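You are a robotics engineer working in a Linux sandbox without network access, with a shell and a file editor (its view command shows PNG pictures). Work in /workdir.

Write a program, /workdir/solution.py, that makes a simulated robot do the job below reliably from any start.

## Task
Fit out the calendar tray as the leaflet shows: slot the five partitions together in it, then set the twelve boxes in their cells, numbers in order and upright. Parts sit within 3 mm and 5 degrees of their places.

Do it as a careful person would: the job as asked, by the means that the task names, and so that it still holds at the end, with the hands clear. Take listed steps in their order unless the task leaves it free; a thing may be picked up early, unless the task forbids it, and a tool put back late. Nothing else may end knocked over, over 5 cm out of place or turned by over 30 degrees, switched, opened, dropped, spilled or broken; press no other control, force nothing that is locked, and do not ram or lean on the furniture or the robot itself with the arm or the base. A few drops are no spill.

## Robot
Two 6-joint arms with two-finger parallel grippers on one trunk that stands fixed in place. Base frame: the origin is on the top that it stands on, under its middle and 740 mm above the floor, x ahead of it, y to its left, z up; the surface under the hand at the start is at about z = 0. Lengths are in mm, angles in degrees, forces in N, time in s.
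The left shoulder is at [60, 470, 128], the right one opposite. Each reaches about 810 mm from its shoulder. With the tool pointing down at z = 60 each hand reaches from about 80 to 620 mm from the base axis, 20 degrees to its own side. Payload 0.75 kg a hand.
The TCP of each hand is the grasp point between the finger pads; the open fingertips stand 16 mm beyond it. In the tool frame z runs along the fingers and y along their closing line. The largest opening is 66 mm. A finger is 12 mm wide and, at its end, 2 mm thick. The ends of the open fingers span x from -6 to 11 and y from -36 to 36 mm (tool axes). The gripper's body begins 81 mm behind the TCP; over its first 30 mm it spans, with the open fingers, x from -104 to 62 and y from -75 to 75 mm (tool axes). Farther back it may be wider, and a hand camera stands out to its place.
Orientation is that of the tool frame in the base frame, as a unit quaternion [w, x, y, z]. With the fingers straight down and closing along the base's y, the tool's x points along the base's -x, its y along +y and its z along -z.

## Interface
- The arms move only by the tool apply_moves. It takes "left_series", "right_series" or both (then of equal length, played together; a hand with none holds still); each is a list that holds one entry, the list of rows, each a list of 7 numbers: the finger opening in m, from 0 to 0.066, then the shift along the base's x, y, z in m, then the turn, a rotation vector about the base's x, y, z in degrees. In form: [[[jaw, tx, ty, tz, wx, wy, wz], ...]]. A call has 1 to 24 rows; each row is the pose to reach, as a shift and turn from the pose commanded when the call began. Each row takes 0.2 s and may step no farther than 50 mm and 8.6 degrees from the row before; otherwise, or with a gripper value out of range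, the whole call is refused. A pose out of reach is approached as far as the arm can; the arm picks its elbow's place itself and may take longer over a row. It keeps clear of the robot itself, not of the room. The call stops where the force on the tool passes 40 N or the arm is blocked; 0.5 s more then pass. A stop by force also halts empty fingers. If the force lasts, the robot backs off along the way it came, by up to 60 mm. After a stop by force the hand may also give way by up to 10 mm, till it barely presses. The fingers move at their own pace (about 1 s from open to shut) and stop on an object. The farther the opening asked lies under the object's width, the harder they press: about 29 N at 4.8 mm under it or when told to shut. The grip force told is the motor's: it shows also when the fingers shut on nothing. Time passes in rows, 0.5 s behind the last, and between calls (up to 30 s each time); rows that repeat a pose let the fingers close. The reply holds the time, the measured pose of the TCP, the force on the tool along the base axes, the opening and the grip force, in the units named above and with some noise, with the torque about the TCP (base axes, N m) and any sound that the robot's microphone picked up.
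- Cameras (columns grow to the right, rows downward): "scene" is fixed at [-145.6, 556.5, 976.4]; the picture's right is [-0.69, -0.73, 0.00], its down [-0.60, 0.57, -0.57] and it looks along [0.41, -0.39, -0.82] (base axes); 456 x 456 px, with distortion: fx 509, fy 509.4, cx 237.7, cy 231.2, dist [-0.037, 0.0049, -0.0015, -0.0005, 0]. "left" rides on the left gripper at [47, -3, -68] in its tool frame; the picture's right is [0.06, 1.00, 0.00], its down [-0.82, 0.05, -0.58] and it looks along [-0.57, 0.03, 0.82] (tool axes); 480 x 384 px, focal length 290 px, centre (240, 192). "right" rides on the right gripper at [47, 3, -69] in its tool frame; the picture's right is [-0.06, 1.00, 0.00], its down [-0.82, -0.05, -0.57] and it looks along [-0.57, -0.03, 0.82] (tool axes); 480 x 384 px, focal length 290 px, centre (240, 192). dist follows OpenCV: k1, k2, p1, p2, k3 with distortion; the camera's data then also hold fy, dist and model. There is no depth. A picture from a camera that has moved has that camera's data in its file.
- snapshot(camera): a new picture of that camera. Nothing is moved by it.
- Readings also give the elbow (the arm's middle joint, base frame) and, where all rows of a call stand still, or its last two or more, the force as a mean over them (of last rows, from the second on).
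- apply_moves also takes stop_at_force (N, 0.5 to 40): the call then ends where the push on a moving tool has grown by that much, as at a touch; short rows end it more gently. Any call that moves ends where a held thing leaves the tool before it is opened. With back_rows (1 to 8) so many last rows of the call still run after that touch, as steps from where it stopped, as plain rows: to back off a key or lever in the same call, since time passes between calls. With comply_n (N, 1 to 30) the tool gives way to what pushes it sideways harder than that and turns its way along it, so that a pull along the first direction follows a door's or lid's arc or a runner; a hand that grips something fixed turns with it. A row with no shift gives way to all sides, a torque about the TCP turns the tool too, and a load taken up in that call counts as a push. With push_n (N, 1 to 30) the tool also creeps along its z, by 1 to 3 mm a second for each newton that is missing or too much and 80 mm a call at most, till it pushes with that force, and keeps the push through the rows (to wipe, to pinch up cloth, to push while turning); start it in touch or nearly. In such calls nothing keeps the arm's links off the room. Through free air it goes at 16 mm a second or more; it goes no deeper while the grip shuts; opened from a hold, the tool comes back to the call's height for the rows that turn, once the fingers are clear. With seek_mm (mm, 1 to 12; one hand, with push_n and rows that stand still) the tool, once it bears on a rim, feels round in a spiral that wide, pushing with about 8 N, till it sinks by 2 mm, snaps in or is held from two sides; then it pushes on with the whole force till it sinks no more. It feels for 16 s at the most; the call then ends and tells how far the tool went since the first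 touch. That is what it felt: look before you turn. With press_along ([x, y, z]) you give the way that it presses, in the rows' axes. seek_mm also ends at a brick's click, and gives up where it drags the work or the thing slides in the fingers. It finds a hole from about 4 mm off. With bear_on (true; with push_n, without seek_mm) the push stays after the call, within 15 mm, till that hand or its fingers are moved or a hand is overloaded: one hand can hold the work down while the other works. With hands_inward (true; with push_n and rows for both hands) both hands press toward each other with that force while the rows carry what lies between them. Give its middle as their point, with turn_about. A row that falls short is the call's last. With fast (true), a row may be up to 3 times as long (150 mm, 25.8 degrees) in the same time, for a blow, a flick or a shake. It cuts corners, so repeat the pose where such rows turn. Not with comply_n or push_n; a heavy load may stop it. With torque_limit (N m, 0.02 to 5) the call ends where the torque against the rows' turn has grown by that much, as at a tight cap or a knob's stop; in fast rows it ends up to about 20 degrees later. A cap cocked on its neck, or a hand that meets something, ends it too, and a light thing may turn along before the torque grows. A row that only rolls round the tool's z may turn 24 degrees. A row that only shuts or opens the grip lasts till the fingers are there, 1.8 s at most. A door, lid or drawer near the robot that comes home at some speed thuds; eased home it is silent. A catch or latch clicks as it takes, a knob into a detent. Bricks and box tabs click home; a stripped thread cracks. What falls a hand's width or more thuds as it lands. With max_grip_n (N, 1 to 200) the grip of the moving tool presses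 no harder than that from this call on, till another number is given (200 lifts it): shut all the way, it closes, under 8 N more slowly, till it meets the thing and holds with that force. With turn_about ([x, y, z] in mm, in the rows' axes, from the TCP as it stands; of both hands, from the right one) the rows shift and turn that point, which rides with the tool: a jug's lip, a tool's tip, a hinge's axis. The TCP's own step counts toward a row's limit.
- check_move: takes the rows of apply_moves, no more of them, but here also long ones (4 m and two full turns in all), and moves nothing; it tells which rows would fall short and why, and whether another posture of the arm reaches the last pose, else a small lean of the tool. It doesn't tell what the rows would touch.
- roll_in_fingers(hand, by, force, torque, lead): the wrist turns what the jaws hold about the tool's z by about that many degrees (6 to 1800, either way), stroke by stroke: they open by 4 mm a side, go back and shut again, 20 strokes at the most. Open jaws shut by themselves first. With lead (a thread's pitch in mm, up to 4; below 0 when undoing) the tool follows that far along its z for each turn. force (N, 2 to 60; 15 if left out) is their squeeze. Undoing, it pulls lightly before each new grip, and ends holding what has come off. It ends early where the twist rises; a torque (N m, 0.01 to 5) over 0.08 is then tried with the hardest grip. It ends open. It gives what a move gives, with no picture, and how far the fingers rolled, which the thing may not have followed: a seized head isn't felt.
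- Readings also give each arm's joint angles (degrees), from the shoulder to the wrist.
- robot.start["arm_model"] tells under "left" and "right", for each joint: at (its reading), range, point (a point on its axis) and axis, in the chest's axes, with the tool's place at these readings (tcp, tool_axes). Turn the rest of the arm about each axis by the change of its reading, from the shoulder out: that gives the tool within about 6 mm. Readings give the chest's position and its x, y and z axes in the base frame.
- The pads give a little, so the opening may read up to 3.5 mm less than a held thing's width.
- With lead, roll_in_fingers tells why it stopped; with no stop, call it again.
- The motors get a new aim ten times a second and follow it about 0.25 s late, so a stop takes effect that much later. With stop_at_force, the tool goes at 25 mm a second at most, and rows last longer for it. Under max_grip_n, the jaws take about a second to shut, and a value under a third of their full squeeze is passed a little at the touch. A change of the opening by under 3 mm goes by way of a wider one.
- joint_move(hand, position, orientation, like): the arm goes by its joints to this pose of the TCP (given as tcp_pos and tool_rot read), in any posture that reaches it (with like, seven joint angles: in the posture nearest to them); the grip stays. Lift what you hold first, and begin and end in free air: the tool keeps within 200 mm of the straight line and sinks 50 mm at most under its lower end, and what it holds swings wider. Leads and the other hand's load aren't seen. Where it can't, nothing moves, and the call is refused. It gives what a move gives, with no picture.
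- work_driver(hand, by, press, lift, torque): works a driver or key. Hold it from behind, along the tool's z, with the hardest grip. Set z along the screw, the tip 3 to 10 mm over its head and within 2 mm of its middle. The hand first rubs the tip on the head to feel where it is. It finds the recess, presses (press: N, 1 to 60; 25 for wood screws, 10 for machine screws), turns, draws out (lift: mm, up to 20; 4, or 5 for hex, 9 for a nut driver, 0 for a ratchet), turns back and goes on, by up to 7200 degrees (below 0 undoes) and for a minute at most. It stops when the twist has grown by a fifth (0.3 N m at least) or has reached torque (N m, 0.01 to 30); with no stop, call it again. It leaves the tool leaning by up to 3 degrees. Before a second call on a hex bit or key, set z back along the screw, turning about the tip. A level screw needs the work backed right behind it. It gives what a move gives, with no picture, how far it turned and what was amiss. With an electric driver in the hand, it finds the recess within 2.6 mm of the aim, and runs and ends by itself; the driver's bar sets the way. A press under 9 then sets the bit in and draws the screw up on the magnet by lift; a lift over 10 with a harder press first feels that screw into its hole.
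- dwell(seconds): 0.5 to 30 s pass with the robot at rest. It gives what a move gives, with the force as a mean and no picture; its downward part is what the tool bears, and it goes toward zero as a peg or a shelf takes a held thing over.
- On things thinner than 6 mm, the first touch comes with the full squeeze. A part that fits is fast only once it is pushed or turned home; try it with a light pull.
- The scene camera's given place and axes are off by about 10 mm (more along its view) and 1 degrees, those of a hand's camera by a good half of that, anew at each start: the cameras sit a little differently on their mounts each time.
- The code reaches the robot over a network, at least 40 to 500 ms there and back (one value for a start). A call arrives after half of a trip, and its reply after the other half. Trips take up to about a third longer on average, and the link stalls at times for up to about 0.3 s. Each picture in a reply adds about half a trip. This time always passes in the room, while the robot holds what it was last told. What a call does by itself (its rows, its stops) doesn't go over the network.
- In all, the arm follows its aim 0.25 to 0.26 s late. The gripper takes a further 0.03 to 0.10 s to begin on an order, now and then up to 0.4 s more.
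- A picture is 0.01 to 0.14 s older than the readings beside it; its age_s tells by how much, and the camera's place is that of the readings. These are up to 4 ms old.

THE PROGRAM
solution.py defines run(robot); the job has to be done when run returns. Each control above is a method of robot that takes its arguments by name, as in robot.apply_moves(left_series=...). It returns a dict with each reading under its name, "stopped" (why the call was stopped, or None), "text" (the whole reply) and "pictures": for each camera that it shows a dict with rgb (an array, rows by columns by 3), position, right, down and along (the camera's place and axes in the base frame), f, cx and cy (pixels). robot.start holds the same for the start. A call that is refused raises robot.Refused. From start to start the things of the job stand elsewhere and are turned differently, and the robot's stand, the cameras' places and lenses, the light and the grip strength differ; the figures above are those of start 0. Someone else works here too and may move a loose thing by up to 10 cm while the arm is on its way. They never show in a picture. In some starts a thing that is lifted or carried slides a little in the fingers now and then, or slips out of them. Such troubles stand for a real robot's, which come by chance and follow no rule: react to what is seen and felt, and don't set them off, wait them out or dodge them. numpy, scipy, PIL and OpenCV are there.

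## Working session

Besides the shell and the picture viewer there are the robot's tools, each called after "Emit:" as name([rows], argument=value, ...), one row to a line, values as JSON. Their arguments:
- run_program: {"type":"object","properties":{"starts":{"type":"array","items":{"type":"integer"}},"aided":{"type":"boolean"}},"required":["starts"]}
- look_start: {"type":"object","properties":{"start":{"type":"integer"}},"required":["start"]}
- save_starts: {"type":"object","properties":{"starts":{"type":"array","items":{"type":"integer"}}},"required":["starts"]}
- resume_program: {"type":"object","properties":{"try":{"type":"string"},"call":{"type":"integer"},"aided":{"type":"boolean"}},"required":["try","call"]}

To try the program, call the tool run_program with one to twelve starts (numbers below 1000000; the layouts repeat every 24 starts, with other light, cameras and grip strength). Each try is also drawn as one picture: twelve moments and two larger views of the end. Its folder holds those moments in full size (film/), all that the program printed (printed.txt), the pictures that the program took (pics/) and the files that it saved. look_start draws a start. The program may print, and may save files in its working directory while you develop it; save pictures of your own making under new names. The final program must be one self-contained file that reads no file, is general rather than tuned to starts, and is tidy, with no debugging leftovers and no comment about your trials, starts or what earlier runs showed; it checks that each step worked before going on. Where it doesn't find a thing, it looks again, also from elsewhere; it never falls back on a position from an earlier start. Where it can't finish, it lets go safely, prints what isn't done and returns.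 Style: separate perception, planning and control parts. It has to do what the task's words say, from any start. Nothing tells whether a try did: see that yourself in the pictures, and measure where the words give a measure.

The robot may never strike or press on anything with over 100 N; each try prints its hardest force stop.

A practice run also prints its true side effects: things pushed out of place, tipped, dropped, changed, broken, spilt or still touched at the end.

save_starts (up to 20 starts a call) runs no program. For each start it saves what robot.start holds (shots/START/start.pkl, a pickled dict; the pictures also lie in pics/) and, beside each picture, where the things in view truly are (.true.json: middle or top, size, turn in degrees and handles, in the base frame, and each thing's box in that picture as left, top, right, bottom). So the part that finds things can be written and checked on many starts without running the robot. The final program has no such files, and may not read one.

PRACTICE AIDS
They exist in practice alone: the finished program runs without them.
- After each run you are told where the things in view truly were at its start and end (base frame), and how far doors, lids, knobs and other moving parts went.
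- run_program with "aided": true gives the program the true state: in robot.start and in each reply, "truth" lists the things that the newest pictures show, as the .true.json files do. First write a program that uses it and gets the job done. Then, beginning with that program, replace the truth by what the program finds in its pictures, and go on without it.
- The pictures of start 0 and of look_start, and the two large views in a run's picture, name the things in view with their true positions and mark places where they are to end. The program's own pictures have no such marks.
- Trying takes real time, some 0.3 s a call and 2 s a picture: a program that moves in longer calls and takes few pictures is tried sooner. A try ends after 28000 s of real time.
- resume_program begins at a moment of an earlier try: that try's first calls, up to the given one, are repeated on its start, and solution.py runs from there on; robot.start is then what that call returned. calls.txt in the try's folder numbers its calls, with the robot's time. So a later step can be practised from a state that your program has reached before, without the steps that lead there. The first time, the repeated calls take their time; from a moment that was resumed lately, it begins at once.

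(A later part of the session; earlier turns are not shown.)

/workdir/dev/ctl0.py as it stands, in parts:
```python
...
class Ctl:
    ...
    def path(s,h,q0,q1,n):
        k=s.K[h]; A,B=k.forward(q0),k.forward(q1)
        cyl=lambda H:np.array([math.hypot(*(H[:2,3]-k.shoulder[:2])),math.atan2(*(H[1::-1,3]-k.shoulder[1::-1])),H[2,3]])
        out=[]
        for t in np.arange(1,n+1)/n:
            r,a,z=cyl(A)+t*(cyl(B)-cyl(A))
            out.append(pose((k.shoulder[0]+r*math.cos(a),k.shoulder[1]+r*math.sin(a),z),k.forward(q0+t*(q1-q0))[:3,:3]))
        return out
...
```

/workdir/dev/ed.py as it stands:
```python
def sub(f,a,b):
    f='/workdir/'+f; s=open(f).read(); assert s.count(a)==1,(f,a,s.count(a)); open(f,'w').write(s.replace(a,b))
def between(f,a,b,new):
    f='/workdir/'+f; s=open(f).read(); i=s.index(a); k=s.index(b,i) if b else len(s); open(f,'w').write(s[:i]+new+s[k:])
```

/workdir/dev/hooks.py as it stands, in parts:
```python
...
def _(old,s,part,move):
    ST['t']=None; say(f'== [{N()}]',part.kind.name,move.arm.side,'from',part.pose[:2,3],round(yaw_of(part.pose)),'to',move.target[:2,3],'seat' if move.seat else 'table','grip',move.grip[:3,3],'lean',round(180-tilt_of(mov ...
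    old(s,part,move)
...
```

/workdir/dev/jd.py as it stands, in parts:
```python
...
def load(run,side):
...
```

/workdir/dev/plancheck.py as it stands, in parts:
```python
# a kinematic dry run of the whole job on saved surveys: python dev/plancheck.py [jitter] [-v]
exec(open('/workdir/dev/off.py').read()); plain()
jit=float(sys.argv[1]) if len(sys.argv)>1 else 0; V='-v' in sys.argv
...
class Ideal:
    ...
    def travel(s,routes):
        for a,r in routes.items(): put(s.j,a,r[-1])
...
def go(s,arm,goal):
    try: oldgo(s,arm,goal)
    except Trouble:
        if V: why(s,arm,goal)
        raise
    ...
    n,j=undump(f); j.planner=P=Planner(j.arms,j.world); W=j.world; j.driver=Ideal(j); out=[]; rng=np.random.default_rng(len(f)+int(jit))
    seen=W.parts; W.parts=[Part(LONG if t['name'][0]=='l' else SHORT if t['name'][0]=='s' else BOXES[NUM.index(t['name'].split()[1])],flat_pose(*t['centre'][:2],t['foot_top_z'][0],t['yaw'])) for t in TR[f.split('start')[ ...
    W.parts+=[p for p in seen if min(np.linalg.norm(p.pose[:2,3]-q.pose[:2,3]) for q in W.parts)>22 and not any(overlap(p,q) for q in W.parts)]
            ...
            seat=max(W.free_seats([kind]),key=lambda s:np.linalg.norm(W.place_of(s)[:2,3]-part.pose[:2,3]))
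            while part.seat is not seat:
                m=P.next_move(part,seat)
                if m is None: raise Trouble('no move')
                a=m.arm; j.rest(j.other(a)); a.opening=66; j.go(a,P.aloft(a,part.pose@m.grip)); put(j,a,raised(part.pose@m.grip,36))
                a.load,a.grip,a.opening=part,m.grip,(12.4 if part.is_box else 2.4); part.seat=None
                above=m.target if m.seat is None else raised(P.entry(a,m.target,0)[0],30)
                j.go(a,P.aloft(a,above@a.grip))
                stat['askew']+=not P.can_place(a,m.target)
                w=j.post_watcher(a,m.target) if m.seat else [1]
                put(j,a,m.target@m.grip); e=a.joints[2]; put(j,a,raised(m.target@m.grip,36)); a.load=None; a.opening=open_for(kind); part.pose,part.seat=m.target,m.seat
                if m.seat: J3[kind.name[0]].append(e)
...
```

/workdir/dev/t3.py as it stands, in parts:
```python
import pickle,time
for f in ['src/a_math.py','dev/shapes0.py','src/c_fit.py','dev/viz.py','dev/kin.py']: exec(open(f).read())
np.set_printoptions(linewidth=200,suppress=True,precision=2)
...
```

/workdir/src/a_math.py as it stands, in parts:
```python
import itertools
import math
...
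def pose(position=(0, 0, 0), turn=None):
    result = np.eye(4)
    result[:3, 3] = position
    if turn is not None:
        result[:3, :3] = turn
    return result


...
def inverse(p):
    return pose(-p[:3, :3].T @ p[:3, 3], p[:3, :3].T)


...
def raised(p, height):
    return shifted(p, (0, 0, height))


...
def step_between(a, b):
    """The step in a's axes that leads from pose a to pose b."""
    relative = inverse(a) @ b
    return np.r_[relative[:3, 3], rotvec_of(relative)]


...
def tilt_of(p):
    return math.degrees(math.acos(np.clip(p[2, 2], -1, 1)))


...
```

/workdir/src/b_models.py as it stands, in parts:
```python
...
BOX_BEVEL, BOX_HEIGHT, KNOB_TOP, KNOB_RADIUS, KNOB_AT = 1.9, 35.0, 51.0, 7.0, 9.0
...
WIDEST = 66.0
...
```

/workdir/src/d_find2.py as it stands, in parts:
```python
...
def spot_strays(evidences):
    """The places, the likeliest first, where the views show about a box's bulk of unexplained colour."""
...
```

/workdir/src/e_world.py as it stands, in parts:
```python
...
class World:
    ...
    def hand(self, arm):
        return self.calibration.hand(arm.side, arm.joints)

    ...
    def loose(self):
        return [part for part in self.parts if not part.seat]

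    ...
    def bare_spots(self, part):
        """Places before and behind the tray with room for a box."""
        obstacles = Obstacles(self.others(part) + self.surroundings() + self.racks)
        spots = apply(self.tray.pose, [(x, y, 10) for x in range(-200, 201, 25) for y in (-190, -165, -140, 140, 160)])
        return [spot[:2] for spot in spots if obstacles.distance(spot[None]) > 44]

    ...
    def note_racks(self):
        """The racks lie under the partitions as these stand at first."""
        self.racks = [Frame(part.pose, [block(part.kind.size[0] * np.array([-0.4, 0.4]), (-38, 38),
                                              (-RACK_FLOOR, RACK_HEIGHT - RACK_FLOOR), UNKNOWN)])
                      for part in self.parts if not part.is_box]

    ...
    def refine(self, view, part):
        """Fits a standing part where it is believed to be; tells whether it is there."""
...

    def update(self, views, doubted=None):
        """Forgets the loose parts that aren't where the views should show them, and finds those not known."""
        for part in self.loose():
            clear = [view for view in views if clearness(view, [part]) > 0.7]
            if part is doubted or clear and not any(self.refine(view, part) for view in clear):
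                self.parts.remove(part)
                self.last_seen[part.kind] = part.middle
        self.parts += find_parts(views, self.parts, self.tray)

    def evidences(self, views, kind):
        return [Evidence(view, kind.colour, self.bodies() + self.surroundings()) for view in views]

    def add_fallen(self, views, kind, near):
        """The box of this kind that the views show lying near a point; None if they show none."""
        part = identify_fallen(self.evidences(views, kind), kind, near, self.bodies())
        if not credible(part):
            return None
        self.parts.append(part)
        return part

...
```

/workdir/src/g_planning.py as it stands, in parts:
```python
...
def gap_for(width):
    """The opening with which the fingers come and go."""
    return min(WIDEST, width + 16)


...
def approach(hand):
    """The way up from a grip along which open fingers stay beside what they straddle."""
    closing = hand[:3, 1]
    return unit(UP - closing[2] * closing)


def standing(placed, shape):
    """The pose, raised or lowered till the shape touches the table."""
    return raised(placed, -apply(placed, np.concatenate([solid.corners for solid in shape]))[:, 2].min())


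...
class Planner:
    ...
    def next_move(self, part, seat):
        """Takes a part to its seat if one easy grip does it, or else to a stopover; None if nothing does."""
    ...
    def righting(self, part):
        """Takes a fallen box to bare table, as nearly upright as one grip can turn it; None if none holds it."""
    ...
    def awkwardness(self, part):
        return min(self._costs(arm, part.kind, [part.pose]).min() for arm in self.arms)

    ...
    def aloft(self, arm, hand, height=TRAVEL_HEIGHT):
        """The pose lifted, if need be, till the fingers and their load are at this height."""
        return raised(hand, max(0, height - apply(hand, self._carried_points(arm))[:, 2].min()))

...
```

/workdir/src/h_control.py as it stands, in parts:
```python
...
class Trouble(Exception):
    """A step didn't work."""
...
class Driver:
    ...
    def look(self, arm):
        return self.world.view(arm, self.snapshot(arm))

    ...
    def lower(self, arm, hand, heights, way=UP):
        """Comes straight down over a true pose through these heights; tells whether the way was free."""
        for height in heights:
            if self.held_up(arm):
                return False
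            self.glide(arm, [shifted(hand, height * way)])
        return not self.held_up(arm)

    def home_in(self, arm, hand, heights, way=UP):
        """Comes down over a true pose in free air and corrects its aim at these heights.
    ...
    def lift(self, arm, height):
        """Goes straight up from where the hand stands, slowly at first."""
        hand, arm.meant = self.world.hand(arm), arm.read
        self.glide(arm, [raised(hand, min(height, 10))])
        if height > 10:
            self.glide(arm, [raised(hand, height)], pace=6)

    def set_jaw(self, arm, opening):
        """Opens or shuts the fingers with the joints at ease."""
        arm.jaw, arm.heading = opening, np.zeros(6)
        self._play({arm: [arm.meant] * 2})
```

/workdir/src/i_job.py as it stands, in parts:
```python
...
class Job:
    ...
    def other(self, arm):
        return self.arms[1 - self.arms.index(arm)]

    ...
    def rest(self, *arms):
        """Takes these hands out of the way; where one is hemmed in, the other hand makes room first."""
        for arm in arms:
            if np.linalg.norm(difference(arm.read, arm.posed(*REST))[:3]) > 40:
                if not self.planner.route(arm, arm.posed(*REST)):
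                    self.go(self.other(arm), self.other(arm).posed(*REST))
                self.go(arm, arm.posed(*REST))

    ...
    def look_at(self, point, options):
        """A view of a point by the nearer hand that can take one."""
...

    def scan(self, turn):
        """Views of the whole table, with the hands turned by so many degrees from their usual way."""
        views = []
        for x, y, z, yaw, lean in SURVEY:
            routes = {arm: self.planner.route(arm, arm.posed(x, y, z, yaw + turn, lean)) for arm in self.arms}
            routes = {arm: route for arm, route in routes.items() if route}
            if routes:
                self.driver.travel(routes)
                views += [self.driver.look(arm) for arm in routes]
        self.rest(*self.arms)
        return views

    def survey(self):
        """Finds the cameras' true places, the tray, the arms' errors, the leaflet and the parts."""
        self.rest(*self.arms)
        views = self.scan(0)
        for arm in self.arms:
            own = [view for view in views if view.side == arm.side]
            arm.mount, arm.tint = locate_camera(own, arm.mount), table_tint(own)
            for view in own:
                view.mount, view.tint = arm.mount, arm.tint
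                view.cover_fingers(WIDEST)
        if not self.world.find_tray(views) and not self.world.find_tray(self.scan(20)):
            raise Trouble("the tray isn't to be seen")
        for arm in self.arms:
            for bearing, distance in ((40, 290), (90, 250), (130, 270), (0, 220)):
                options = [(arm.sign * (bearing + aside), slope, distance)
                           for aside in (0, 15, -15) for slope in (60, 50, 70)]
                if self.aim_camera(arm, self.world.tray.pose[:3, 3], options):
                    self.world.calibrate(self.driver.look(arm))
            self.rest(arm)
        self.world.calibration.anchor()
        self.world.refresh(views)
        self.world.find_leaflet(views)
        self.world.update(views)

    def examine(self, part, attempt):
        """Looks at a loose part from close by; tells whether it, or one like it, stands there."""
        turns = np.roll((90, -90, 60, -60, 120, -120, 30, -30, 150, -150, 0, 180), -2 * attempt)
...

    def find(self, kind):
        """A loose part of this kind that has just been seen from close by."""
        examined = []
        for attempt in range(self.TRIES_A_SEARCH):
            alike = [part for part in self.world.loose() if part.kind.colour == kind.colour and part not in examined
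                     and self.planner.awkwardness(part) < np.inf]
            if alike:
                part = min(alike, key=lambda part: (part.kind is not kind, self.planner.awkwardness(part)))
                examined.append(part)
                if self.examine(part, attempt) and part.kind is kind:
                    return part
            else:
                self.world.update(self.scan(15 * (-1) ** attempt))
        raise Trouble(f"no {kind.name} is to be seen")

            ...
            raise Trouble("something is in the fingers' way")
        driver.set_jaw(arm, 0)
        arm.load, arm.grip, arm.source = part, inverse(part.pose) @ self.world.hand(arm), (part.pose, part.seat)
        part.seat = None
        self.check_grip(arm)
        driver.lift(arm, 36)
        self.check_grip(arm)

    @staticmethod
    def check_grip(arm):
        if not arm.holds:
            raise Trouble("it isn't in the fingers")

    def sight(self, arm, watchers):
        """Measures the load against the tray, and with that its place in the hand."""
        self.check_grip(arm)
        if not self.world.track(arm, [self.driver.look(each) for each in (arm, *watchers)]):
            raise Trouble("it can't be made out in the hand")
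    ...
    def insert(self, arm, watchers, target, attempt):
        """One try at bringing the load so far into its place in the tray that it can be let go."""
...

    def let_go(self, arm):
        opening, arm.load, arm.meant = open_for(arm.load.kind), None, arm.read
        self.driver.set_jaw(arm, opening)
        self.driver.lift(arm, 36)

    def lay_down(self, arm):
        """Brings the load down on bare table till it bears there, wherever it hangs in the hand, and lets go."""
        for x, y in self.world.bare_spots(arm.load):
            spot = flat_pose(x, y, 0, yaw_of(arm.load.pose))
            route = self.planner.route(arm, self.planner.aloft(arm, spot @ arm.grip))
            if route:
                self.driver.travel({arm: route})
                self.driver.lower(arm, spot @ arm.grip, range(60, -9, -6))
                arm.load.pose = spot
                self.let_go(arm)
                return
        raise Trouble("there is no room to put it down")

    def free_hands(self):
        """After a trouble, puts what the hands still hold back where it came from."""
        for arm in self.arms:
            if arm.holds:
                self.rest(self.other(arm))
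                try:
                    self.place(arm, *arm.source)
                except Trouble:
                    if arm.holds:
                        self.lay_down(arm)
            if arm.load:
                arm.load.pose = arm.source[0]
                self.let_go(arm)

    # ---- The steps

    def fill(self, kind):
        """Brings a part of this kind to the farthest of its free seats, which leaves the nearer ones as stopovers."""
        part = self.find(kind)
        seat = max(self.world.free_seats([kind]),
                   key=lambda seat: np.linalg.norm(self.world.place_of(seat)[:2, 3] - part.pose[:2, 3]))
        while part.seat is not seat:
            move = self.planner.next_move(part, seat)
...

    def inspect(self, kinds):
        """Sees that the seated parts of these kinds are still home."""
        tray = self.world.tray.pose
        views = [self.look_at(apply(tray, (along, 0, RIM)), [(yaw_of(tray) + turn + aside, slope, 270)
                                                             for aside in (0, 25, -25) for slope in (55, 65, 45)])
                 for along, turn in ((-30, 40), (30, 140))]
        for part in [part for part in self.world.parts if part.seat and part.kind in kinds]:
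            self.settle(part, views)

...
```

```bash
cd /workdir && cat > /tmp/p5.py <<'E'
import sys; sys.path.insert(0,'/workdir/dev')
from ed import *
sub('src/e_world.py','''                self.parts.remove(part)
                self.last_seen[part.kind] = part.middle
''','''                self.forget(part, part.middle)
''')
sub('src/e_world.py','''    def update(self''','''    def forget(self, part, near):
        self.parts.remove(part)
        self.last_seen[part.kind] = np.array([*near[:2], 30])

    def update(self''')
sub('src/i_job.py','''        self.world.update(views)

    def examine''','''        self.world.update(views)
        self.world.note_racks()

    def examine''')
sub('src/i_job.py','''    def scan(self''','''    def look_around(self, point, distances):
        """Views of a point from all sides that a hand can get to."""
        views = []
        for bearing in (-90, 180, 0, 90):
            with contextlib.suppress(Trouble):
                views.append(self.look_at(point, [(bearing + aside, slope, distance) for distance in distances
                                                  for aside in (0, 25, -25) for slope in (55, 45, 65, 75)]))
        if not views:
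            raise Trouble("there is no place to look from")
        return views

    def scan(self''')
sub('src/a_math.py','import itertools','import contextlib\nimport itertools')
between('src/i_job.py','    def find(self','    @staticmethod\n    def check_grip','''    def search(self, kind, attempt):
        """Looks around where a part went missing, or else all over the table; picks up a box that has fallen."""
        world, near = self.world, self.world.last_seen.pop(kind, None)
        views = self.scan(15 * (-1) ** attempt) if near is None else self.look_around(near, (320, 270, 220))
        world.update(views)
        if kind.is_box and not any(part.kind is kind for part in world.loose()):
            for point in itertools.islice(spot_strays(world.evidences(views, kind)), 3):
                part = world.add_fallen(self.look_around(point, (200, 250, 310)), kind, point)
                if part:
                    self.stand_up(part)
                    return

    def find(self, kind):
        """A loose part of this kind that has just been seen from close by."""
        examined = []
        for attempt in range(self.TRIES_A_SEARCH):
            alike = [part for part in self.world.loose() if part.kind.colour == kind.colour and part not in examined
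                     and self.planner.awkwardness(part) < np.inf]
            part = min(alike, key=lambda part: (part.kind is not kind, self.planner.awkwardness(part)), default=None)
            if part is None or part.kind is not kind and kind in self.world.last_seen:
                self.search(kind, attempt)
            else:
                examined.append(part)
                if self.examine(part, attempt) and part.kind is kind:
                    return part
        raise Trouble(f"no {kind.name} is to be seen")

    # ---- Handling

    def pick(self, part, move):
        arm, grip, driver = move.arm, move.grip, self.driver
        aims = (40, 29) if not part.is_box else (31, 20, 8) if grip.width < BOX_HEIGHT else (55, 42, 20)
        self.rest(self.other(arm))
        arm.jaw, believed = WIDEST, part.pose
        self.go(arm, self.planner.aloft(arm, raised(part.pose @ grip.hand, aims[0] + 10)))
        if not self.world.refine(driver.look(arm), part) or np.abs(step_between(believed, part.pose)).max() > 12:
            raise Trouble("it isn't where it was")
        arm.jaw, hand = gap_for(grip.width), part.pose @ grip.hand
        driver.home_in(arm, hand, aims, approach(hand))
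        if not driver.lower(arm, hand, (0,) if part.is_box else (14, 0), approach(hand)):
            raise Trouble("something is in the fingers' way")
        driver.set_jaw(arm, 0)
        arm.load, arm.grip, arm.width = part, inverse(part.pose) @ self.world.hand(arm), grip.width
        arm.source, part.seat = (part.pose, part.seat), None
        self.check_grip(arm)
        driver.lift(arm, 36)
        self.check_grip(arm)

''')
between('src/i_job.py','    def let_go','    # ---- The steps','''    def let_go(self, arm):
        arm.load, arm.meant = None, arm.read
        self.driver.set_jaw(arm, gap_for(arm.width))
        self.driver.lift(arm, 36)

    def lay_down(self, arm, places):
        """Brings the load down at one of these places till it bears there, however it hangs in the hand."""
        for place in places:
            route = self.planner.route(arm, self.planner.aloft(arm, place @ arm.grip))
            if route:
                self.driver.travel({arm: route})
                self.driver.home_in(arm, place @ arm.grip, (60, 45))
                self.driver.lower(arm, place @ arm.grip, range(30, -5, -8))
                self.world.forget(arm.load, place[:3, 3])
                self.let_go(arm)
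                return
        raise Trouble("there is no room to put it down")

    def stand_up(self, part):
        """Takes a box that lies awry to bare table, and turns it upright or part of the way there."""
        move = self.planner.righting(part)
        try:
            if move is None:
                raise Trouble("no hand can pick it up")
            self.pick(part, move)
            self.lay_down(move.arm, [move.target])
        finally:
            if part in self.world.parts and not any(arm.load is part for arm in self.arms):
                self.world.forget(part, part.middle)

    def put_back(self, arm):
        """Takes the load back to where it stood, or else to bare table."""
        self.rest(self.other(arm))
        if tilt_of(arm.source[0]) < 5:
            with contextlib.suppress(Trouble):
                self.place(arm, *arm.source)
        if arm.holds:
            held = standing(self.world.hand(arm) @ inverse(arm.grip), arm.load.shape)
            self.lay_down(arm, [pose((x, y, held[2, 3]), held[:3, :3]) for x, y in self.world.bare_spots(arm.load)])

    def free_hands(self):
        """After a trouble, puts away what the hands still hold, and opens those that have lost their load."""
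        for arm in self.arms:
            if arm.holds:
                self.put_back(arm)
            if arm.load:
                if arm.load.is_box:
                    self.world.forget(arm.load, self.world.hand(arm)[:3, 3])
                arm.load.pose = arm.source[0]
                self.let_go(arm)

''')
between('src/i_job.py','        while part.seat is not seat:','    def inspect','''        while part.seat is not seat:
            move = self.planner.next_move(part, seat)
            if move is None:
                raise Trouble("no hand can take it there")
            self.planner.failed.append(move.grip)
            self.pick(part, move)
            self.place(move.arm, move.target, move.seat)
            self.planner.failed.clear()

''')
sub('dev/hooks.py',"'grip',move.grip[:3,3],'lean',round(180-tilt_of(move.grip)))","'grip',move.grip.hand[:3,3],'w',move.grip.width,'lean',round(180-tilt_of(part.pose@move.grip.hand)),'tilt',round(tilt_of(part.pose)),'->',round(tilt_of(move.target)))")
E
python /tmp/p5.py; sed -i 's/m\.grip/m.grip.hand/g; s/open_for(kind)/gap_for(m.grip.width)/' dev/plancheck.py; sed -i 's/seen=W.parts; /seen=W.parts; W.last_seen={}; W.note_racks(); /' dev/plancheck.py; time python dev/plancheck.py 0 -h | tail -3
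```

```text
Traceback (most recent call last):
  File "/workdir/dev/plancheck.py", line 31, in <module>
    n,j=undump(f); j.planner=P=Planner(j.arms,j.world); W=j.world; j.driver=Ideal(j); out=[]; rng=np.random.default_rng(len(f)+int(jit))
        ~~~~~~^^^
  File "<string>", line 2141, in undump
  File "<string>", line 2140, in persistent_load
  File "<string>", line 1, in <module>
NameError: name 'Grips' is not defined. Did you mean: 'Grip'?

real	0m0.582s
user	0m0.600s
sys	0m0.090s
```

```bash
cd /workdir; ls; ls src dev; wc -l src/*.py; cat dev/wrap.py
```

```text
dev
pics
runs
shots
solution.py
src
start0
view
dev:
ba.py
base.py
crop.py
ctl0.py
e1.py
e10.py
e11.py
e12.py
e2.py
e3.py
e4.py
e5.py
e6.py
e7.py
e8.py
e9.py
ed.py
full.py
hooks.py
ins.py
jd.py
job0.py
job1.py
kin.py
lib.py
mk.sh
mont.py
montage.py
mounts.pkl
off.py
plancheck.py
plot.py
rd.py
scatter.py
shapes0.py
t1.py
t10.py
t11.py
t12.py
t13.py
t14.py
t15.py
t16.py
t17.py
t18.py
t19.py
t2.py
t20.py
t21.py
t22.py
t23.py
t24.py
t25.py
t26.py
t27.py
t28.py
t29.py
t3.py
t30.py
t31.py
t32.py
t33.py
t34.py
t35.py
t36.py
t37.py
t38.py
t39.py
t4.py
t40.py
t41.py
t42.py
t43.py
t44.py
t5.py
t6.py
t7.py
t8.py
t9.py
tab.py
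truecam.pkl
truth.json
viz.py
wrap.py

src:
a_math.py
b_models.py
c_fit.py
d_find.py
d_find2.py
e_calibration.py
e_world.py
f_kinematics.py
g_planning.py
h_control.py
i_job.py
   108 src/a_math.py
   144 src/b_models.py
   343 src/c_fit.py
   227 src/d_find.py
    76 src/d_find2.py
    85 src/e_calibration.py
   182 src/e_world.py
    80 src/f_kinematics.py
   308 src/g_planning.py
   173 src/h_control.py
   393 src/i_job.py
  2119 total


# ---------------- dev wrapper ----------------
import pickle,time,sys,os,io,traceback
np.set_printoptions(linewidth=200,suppress=True,precision=2)
LOG=open('dev.txt','w') if not globals().get('OFFLINE') else sys.stdout
def say(*a): print(*a,file=LOG,flush=True)
def _ids():
    G=globals(); d={id(v):k for k,v in G.items() if isinstance(v,type) and v.__module__==Frame.__module__}
    for k in ('LONG','SHORT','TRAY','LEAFLET'): d[id(G[k])]=k
    for k in ('BOXES','SEATS'):
        for i,v in enumerate(G[k]): d[id(v)]=f'{k}[{i}]'
    return d
def dump(obj,name):
    ids=_ids()
    class P(pickle.Pickler):
        def persistent_id(s,o): return 'ROBOT' if isinstance(o,Spy) else ids.get(id(o))
    with open(name,'wb') as f: P(f).dump(obj)
def undump(name,robot=None):
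    class U(pickle.Unpickler):
        def persistent_load(s,k): return robot if k=='ROBOT' else eval(k)
    return U(open(name,'rb')).load()
class Spy:
    def __init__(s,robot,n=0): s.r=robot; s.start=robot.start; s.Refused=robot.Refused; s.log=[('start',{},robot.start)]; s.n=n; s.truth={}; s.last=robot.start
    def __getattr__(s,name):
        def call(**kw):
            s.n+=1; rep=getattr(s.r,name)(**kw); s.log.append((name,kw,rep))
            if 'time_s' in rep: s.last=rep
            if rep.get('truth'): s.truth=rep['truth']
            if rep.get('stopped'): say(f'   [{s.n}] STOPPED',rep['stopped'])
            t=rep.get('text','')
            for l in t.split('\n'):
                if l and not l.startswith(('time_s','left_','right_','chest','truth','left joints','right joints')) and name!='snapshot': say(f'   [{s.n}] text:',l[:200])
            return rep
        return call
    def save(s): pickle.dump(s.log,open('log.pkl','wb'))
def draw(view, samples=(), bodies=(), scale=2, rot=True):
    im=cv2.resize(view.rgb[:,:,::-1],None,fx=scale,fy=scale,interpolation=cv2.INTER_CUBIC)
    cov=cv2.resize(view.covered,None,fx=scale,fy=scale,interpolation=cv2.INTER_NEAREST)>0
    im[cov]=im[cov]//2+np.array([60,0,60],np.uint8)
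    P=lambda p:tuple(np.clip(np.rint(((np.asarray(p)+.5)*scale-.5)*16),-1e6,1e6).astype(int).tolist())
    for b in bodies:
        for s in b.shape:
            px,d=view.project(apply(b.pose,s.edges))
            for e,dd in zip(px,d):
                if dd.min()>10: cv2.line(im,P(e[0]),P(e[1]),(255,255,0),1,cv2.LINE_AA,4)
    for s in samples:
        if s.view is not view: continue
        px=view.project(apply(s.body.pose,s.points))[0]
        for p,m,c in zip(px,s.matched(),s.crease):
            cv2.circle(im,P(p),20,((255,255,0) if c else (0,255,0)) if m else ((255,0,255) if c else (0,0,255)),-1,cv2.LINE_AA,4)
    return np.ascontiguousarray(im[::-1,::-1]) if rot and im.shape[0]!=im.shape[1] else im
def sheet(name,ims,cols):
    ims=list(ims); h=max(i.shape[0] for i in ims); w=max(i.shape[1] for i in ims)
    ims=[cv2.copyMakeBorder(i,0,h-i.shape[0],0,w-i.shape[1],0) for i in ims]
    while len(ims)%cols: ims.append(np.zeros_like(ims[0]))
    cv2.imwrite(name,np.vstack([np.hstack(ims[i:i+cols]) for i in range(0,len(ims),cols)]))
def label(im,t,y=20):
    cv2.putText(im,t,(5,y),0,.6,(0,0,0),4);cv2.putText(im,t,(5,y),0,.6,(0,255,255),1);return im
```

```bash
cd /workdir; cat src/a_math.py src/b_models.py
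```

```text
import contextlib
import itertools
import math
from collections import Counter, namedtuple
from functools import cached_property

import cv2
import numpy as np
from scipy.spatial.transform import Rotation

# =====================================================================================
# Poses: 4 x 4 matrices, lengths in mm, angles in degrees
# =====================================================================================

RAD = math.pi / 180
UP = np.array([0.0, 0.0, 1.0])


def rotation(rotvec):
    return cv2.Rodrigues(np.asarray(rotvec, float) * RAD)[0]


def rotvec_of(matrix):
    return Rotation.from_matrix(matrix[:3, :3]).as_rotvec(degrees=True)


def pose(position=(0, 0, 0), turn=None):
    result = np.eye(4)
    result[:3, 3] = position
    if turn is not None:
        result[:3, :3] = turn
    return result


def flat_pose(x, y, z, yaw):
    return pose((x, y, z), rotation((0, 0, yaw)))


def inverse(p):
    return pose(-p[:3, :3].T @ p[:3, 3], p[:3, :3].T)


def apply(p, points):
    return np.asarray(points, float) @ p[:3, :3].T + p[:3, 3]


def nudged(p, step):
    """The pose after a small step (shift, rotation vector) in its own axes."""
    return p @ pose(step[:3], rotation(step[3:]))


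def shifted(p, shift):
    """The pose, or the poses, after a shift along the base's axes."""
    return pose(shift) @ p


def raised(p, height):
    return shifted(p, (0, 0, height))


def turned_about(point, rotvec):
    return pose(point, rotation(rotvec)) @ pose(-np.asarray(point, float))


def difference(a, b):
    """The shift and the turn, both in the base's axes, that lead from pose a to pose b."""
    return np.r_[b[:3, 3] - a[:3, 3], rotvec_of(b[:3, :3] @ a[:3, :3].T)]


def displaced(p, change):
    return pose(p[:3, 3] + change[:3], rotation(change[3:]) @ p[:3, :3])


def step_between(a, b):
    """The step in a's axes that leads from pose a to pose b."""
    relative = inverse(a) @ b
    return np.r_[relative[:3, 3], rotvec_of(relative)]


def step_transfer(relative):
    """Maps a step of one frame to the same motion seen in a frame placed at `relative` in it."""
    turn, (x, y, z) = relative[:3, :3].T, relative[:3, 3]
    result = np.zeros((6, 6))
    result[:3, :3] = result[3:, 3:] = turn
    result[:3, 3:] = turn @ np.array([[0, z, -y], [-z, 0, x], [y, -x, 0]]) * RAD
    return result


def yaw_of(p):
    return math.degrees(math.atan2(p[1, 0], p[0, 0]))


def tilt_of(p):
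    return math.degrees(math.acos(np.clip(p[2, 2], -1, 1)))


def wrapped(angle):
    return (angle + 180) % 360 - 180


def unit(vectors):
    vectors = np.asarray(vectors, float)
    return vectors / np.maximum(np.linalg.norm(vectors, axis=-1, keepdims=True), 1e-9)


def spread(*sigmas):
    """A covariance matrix from standard deviations."""
    return np.diag(np.square(np.array(sigmas, float)))


# =====================================================================================
# The kit as the leaflet shows it, and the hand, as sets of convex solids
# =====================================================================================

# Each material's log brightness, red against blue, and green against both.
MATERIALS = np.array([(5.03, 0.56, 0.09), (4.00, 0.05, -0.01), (5.05, 0.35, 0.08), (4.85, 0.22, 0.01),
                      (4.40, 0.98, -0.43), (4.35, -0.02, 0.36), (4.50, -0.50, -0.06), (5.30, 0.13, 0.02),
                      (4.80, 0.30, 0.00)], np.float32)
SHADE = np.array([-0.9, 0.25, 0.05])  # What an upright face gains where only the table lights it.
WOOD, BLACK, CREAM, GREY, RED, GREEN, BLUE, WHITE, UNKNOWN = range(len(MATERIALS))

# The tray's frame lies on the table under its middle: x along the rows, y toward the first row.
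FLOOR, NEST = 10.0, 18.5
CARD, CARD_HEIGHT = 3.0, 32.0
RIM = FLOOR + CARD_HEIGHT + 1.6
INSIDE = np.array([213.0, 150.0])
SLOT, LEAD_IN = 3.9, (1.9, 3.0)
LONG_GROOVES, SHORT_GROOVES = (23.5, -23.5), (-59.0, 0.0, 59.0)
COLUMNS = ((-83.5, 44), (-29.5, 54), (29.5, 54), (83.5, 44))
ROWS = ((50, 48), (0, 42), (-50, 48))
BOX_COLOURS = (RED, GREEN, BLUE, WHITE, WHITE, RED, GREEN, BLUE, GREEN, WHITE, RED, BLUE)
BOX_BEVEL, BOX_HEIGHT, KNOB_TOP, KNOB_RADIUS, KNOB_AT = 1.9, 35.0, 51.0, 7.0, 9.0
RACK_FLOOR, RACK_HEIGHT = 5.0, 18.0

FINGERTIP = np.array([3.6, 0.0, 16.0])
WIDEST = 66.0

Solid = namedtuple("Solid", "corners edges normals offsets material")


class Kind:
    def __init__(self, name, size, colour, shape):
        self.name, self.size, self.colour, self.shape = name, np.array(size), colour, shape
        self.is_box = colour != GREY


class Seat:
    """A kind of part's place, in the tray's frame."""

    def __init__(self, kind, placed):
        self.kind, self.pose = kind, placed


def loft(lower, upper, material):
    """The convex solid between two parallel rings of corners."""
    rings = np.array([lower, upper], float)
    following = np.roll(rings, -1, axis=1)
    edges = np.concatenate([np.stack([rings, following], 2).reshape(-1, 2, 3), rings.transpose(1, 0, 2)])
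    sides = following[0] - rings[0]
    cap = np.cross(sides[0], sides[1])
    normals = unit(np.vstack([np.cross(sides, rings[1] - rings[0]), cap, cap]))
    anchors = np.vstack([rings[0], rings[:, 0]])
    normals *= np.sign(np.sum(normals * (anchors - rings.mean((0, 1))), 1))[:, None]
    return Solid(rings.reshape(-1, 3), edges, normals, np.sum(normals * anchors, 1), material)


def prism(outline, extent, axes, material):
    """A convex outline in the first two of `axes`, drawn out along the third."""
    rings = np.zeros((2, len(outline), 3))
    rings[:, :, axes[:2]] = outline
    rings[:, :, axes[2]] = np.reshape(extent, (2, 1))
    return loft(*rings, material)


def rectangle(xs, ys, z):
    return [(xs[0], ys[0], z), (xs[1], ys[0], z), (xs[1], ys[1], z), (xs[0], ys[1], z)]


def block(xs, ys, zs, material):
    return loft(rectangle(xs, ys, zs[0]), rectangle(xs, ys, zs[1]), material)


def teeth(length, slots, root, tip):
    """Outlines of the pieces between slots that open, with a lead-in, at the height `tip`."""
    ends = [-length / 2, *(slot + side * SLOT / 2 for slot in sorted(slots) for side in (-1, 1)), length / 2]
    knee = tip - math.copysign(LEAD_IN[1], tip - root)
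    for i in range(0, len(ends), 2):
        a, b = ends[i:i + 2]
        left = [(a + LEAD_IN[0], tip), (a, knee)] if i else [(a, tip)]
        right = [(b, knee), (b - LEAD_IN[0], tip)] if i + 2 < len(ends) else [(b, tip)]
        yield [(a, root), (b, root), *right, *left]


def tray_shape():
    (a, b), top = INSIDE / 2, FLOOR + CARD_HEIGHT
    (liner_a, liner_b), (wall_a, wall_b), (nest_a, nest_b) = (INSIDE / 2 + k * CARD for k in (1, 2, 6))
    solids = [block((-liner_a, liner_a), (-liner_b, liner_b), (0, FLOOR), BLACK)]
    for k in (-1, 1):
        solids += [block((-wall_a, wall_a), (k * liner_b, k * wall_b), (0, RIM), BLACK),
                   block((k * liner_a, k * wall_a), (-liner_b, liner_b), (0, RIM), BLACK),
                   block((-nest_a, nest_a), (k * wall_b, k * nest_b), (0, NEST), UNKNOWN),
                   block((k * wall_a, k * nest_a), (-wall_b, wall_b), (0, NEST), UNKNOWN)]
        solids += [prism(tooth, (k * b, k * liner_b), [0, 2, 1], CREAM)
                   for tooth in teeth(2 * liner_a, SHORT_GROOVES, FLOOR, top)]
        solids += [prism(tooth, (k * a, k * liner_a), [1, 2, 0], CREAM)
                   for tooth in teeth(2 * b, LONG_GROOVES, FLOOR, top)]
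    return solids


def partition_kind(name, span, slots, slots_up):
    """A partition's frame lies under the middle of its lower edge, x along it."""
    length, faces = span + 2 * CARD - 1, (-CARD / 2, CARD / 2)
    spine, tip = (0, CARD_HEIGHT) if slots_up else (CARD_HEIGHT, 0)
    shape = [block((-length / 2, length / 2), faces, (spine, CARD_HEIGHT / 2), GREY)]
    shape += [prism(tooth, faces, [0, 2, 1], GREY) for tooth in teeth(length, slots, CARD_HEIGHT / 2, tip)]
    return Kind(name, (length, CARD, CARD_HEIGHT), GREY, shape)


def box_kind(index):
    """A box's frame lies under its middle, y toward the top of its number, where the knob is."""
    width, depth, colour = COLUMNS[index % 4][1], ROWS[index // 4][1], BOX_COLOURS[index]
    angles = np.arange(16) * math.pi / 8
    knob = np.c_[np.cos(angles), np.sin(angles)] * KNOB_RADIUS + (0, KNOB_AT)
    shape = [block((-width / 2, width / 2), (-depth / 2, depth / 2), (BOX_BEVEL, BOX_HEIGHT), colour),
             prism(knob, (BOX_HEIGHT + 4, KNOB_TOP), [0, 1, 2], WOOD)]
    return Kind(f"box {index + 1}", (width, depth, BOX_HEIGHT), colour, shape)


def finger_shape(opening):
    """The two fingers in the tool's frame."""
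    return [loft(rectangle((-1.4, 8.6), side * (opening / 2 + np.array([0, 1.8])), FINGERTIP[2]),
                 rectangle((-24.7, 21.8), side * (opening / 2 + np.array([6.35, 30.45])), -50), BLACK)
            for side in (-1, 1)]


def finger_mounts(opening):
    """What carries the fingers, as far as the hand's own camera sees it."""
    return [block((-25, 22), (side * (opening / 2 + 4), side * 80), (-52, -38.5), UNKNOWN) for side in (-1, 1)]


GRIPPER_BODY = [block((-104, 62), (-75, 75), (-150, -81), UNKNOWN), block((-45, 45), (-45, 45), (-240, -150), UNKNOWN)]
TRAY = tray_shape()
LEAFLET = [block((-210, 210), (0, 2), (0, 297), WHITE)]
LONG = partition_kind("long partition", INSIDE[0], SHORT_GROOVES, slots_up=True)
SHORT = partition_kind("short partition", INSIDE[1], LONG_GROOVES, slots_up=False)
BOXES = [box_kind(index) for index in range(12)]
KINDS = (LONG, SHORT, *BOXES)

# What goes where in the tray's frame, in the leaflet's order.
SEATS = ([Seat(LONG, flat_pose(0, y, FLOOR, 0)) for y in LONG_GROOVES]
         + [Seat(SHORT, flat_pose(x, 0, FLOOR, 90)) for x in SHORT_GROOVES]
         + [Seat(kind, flat_pose(COLUMNS[i % 4][0], ROWS[i // 4][0], FLOOR, 0)) for i, kind in enumerate(BOXES)])
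```

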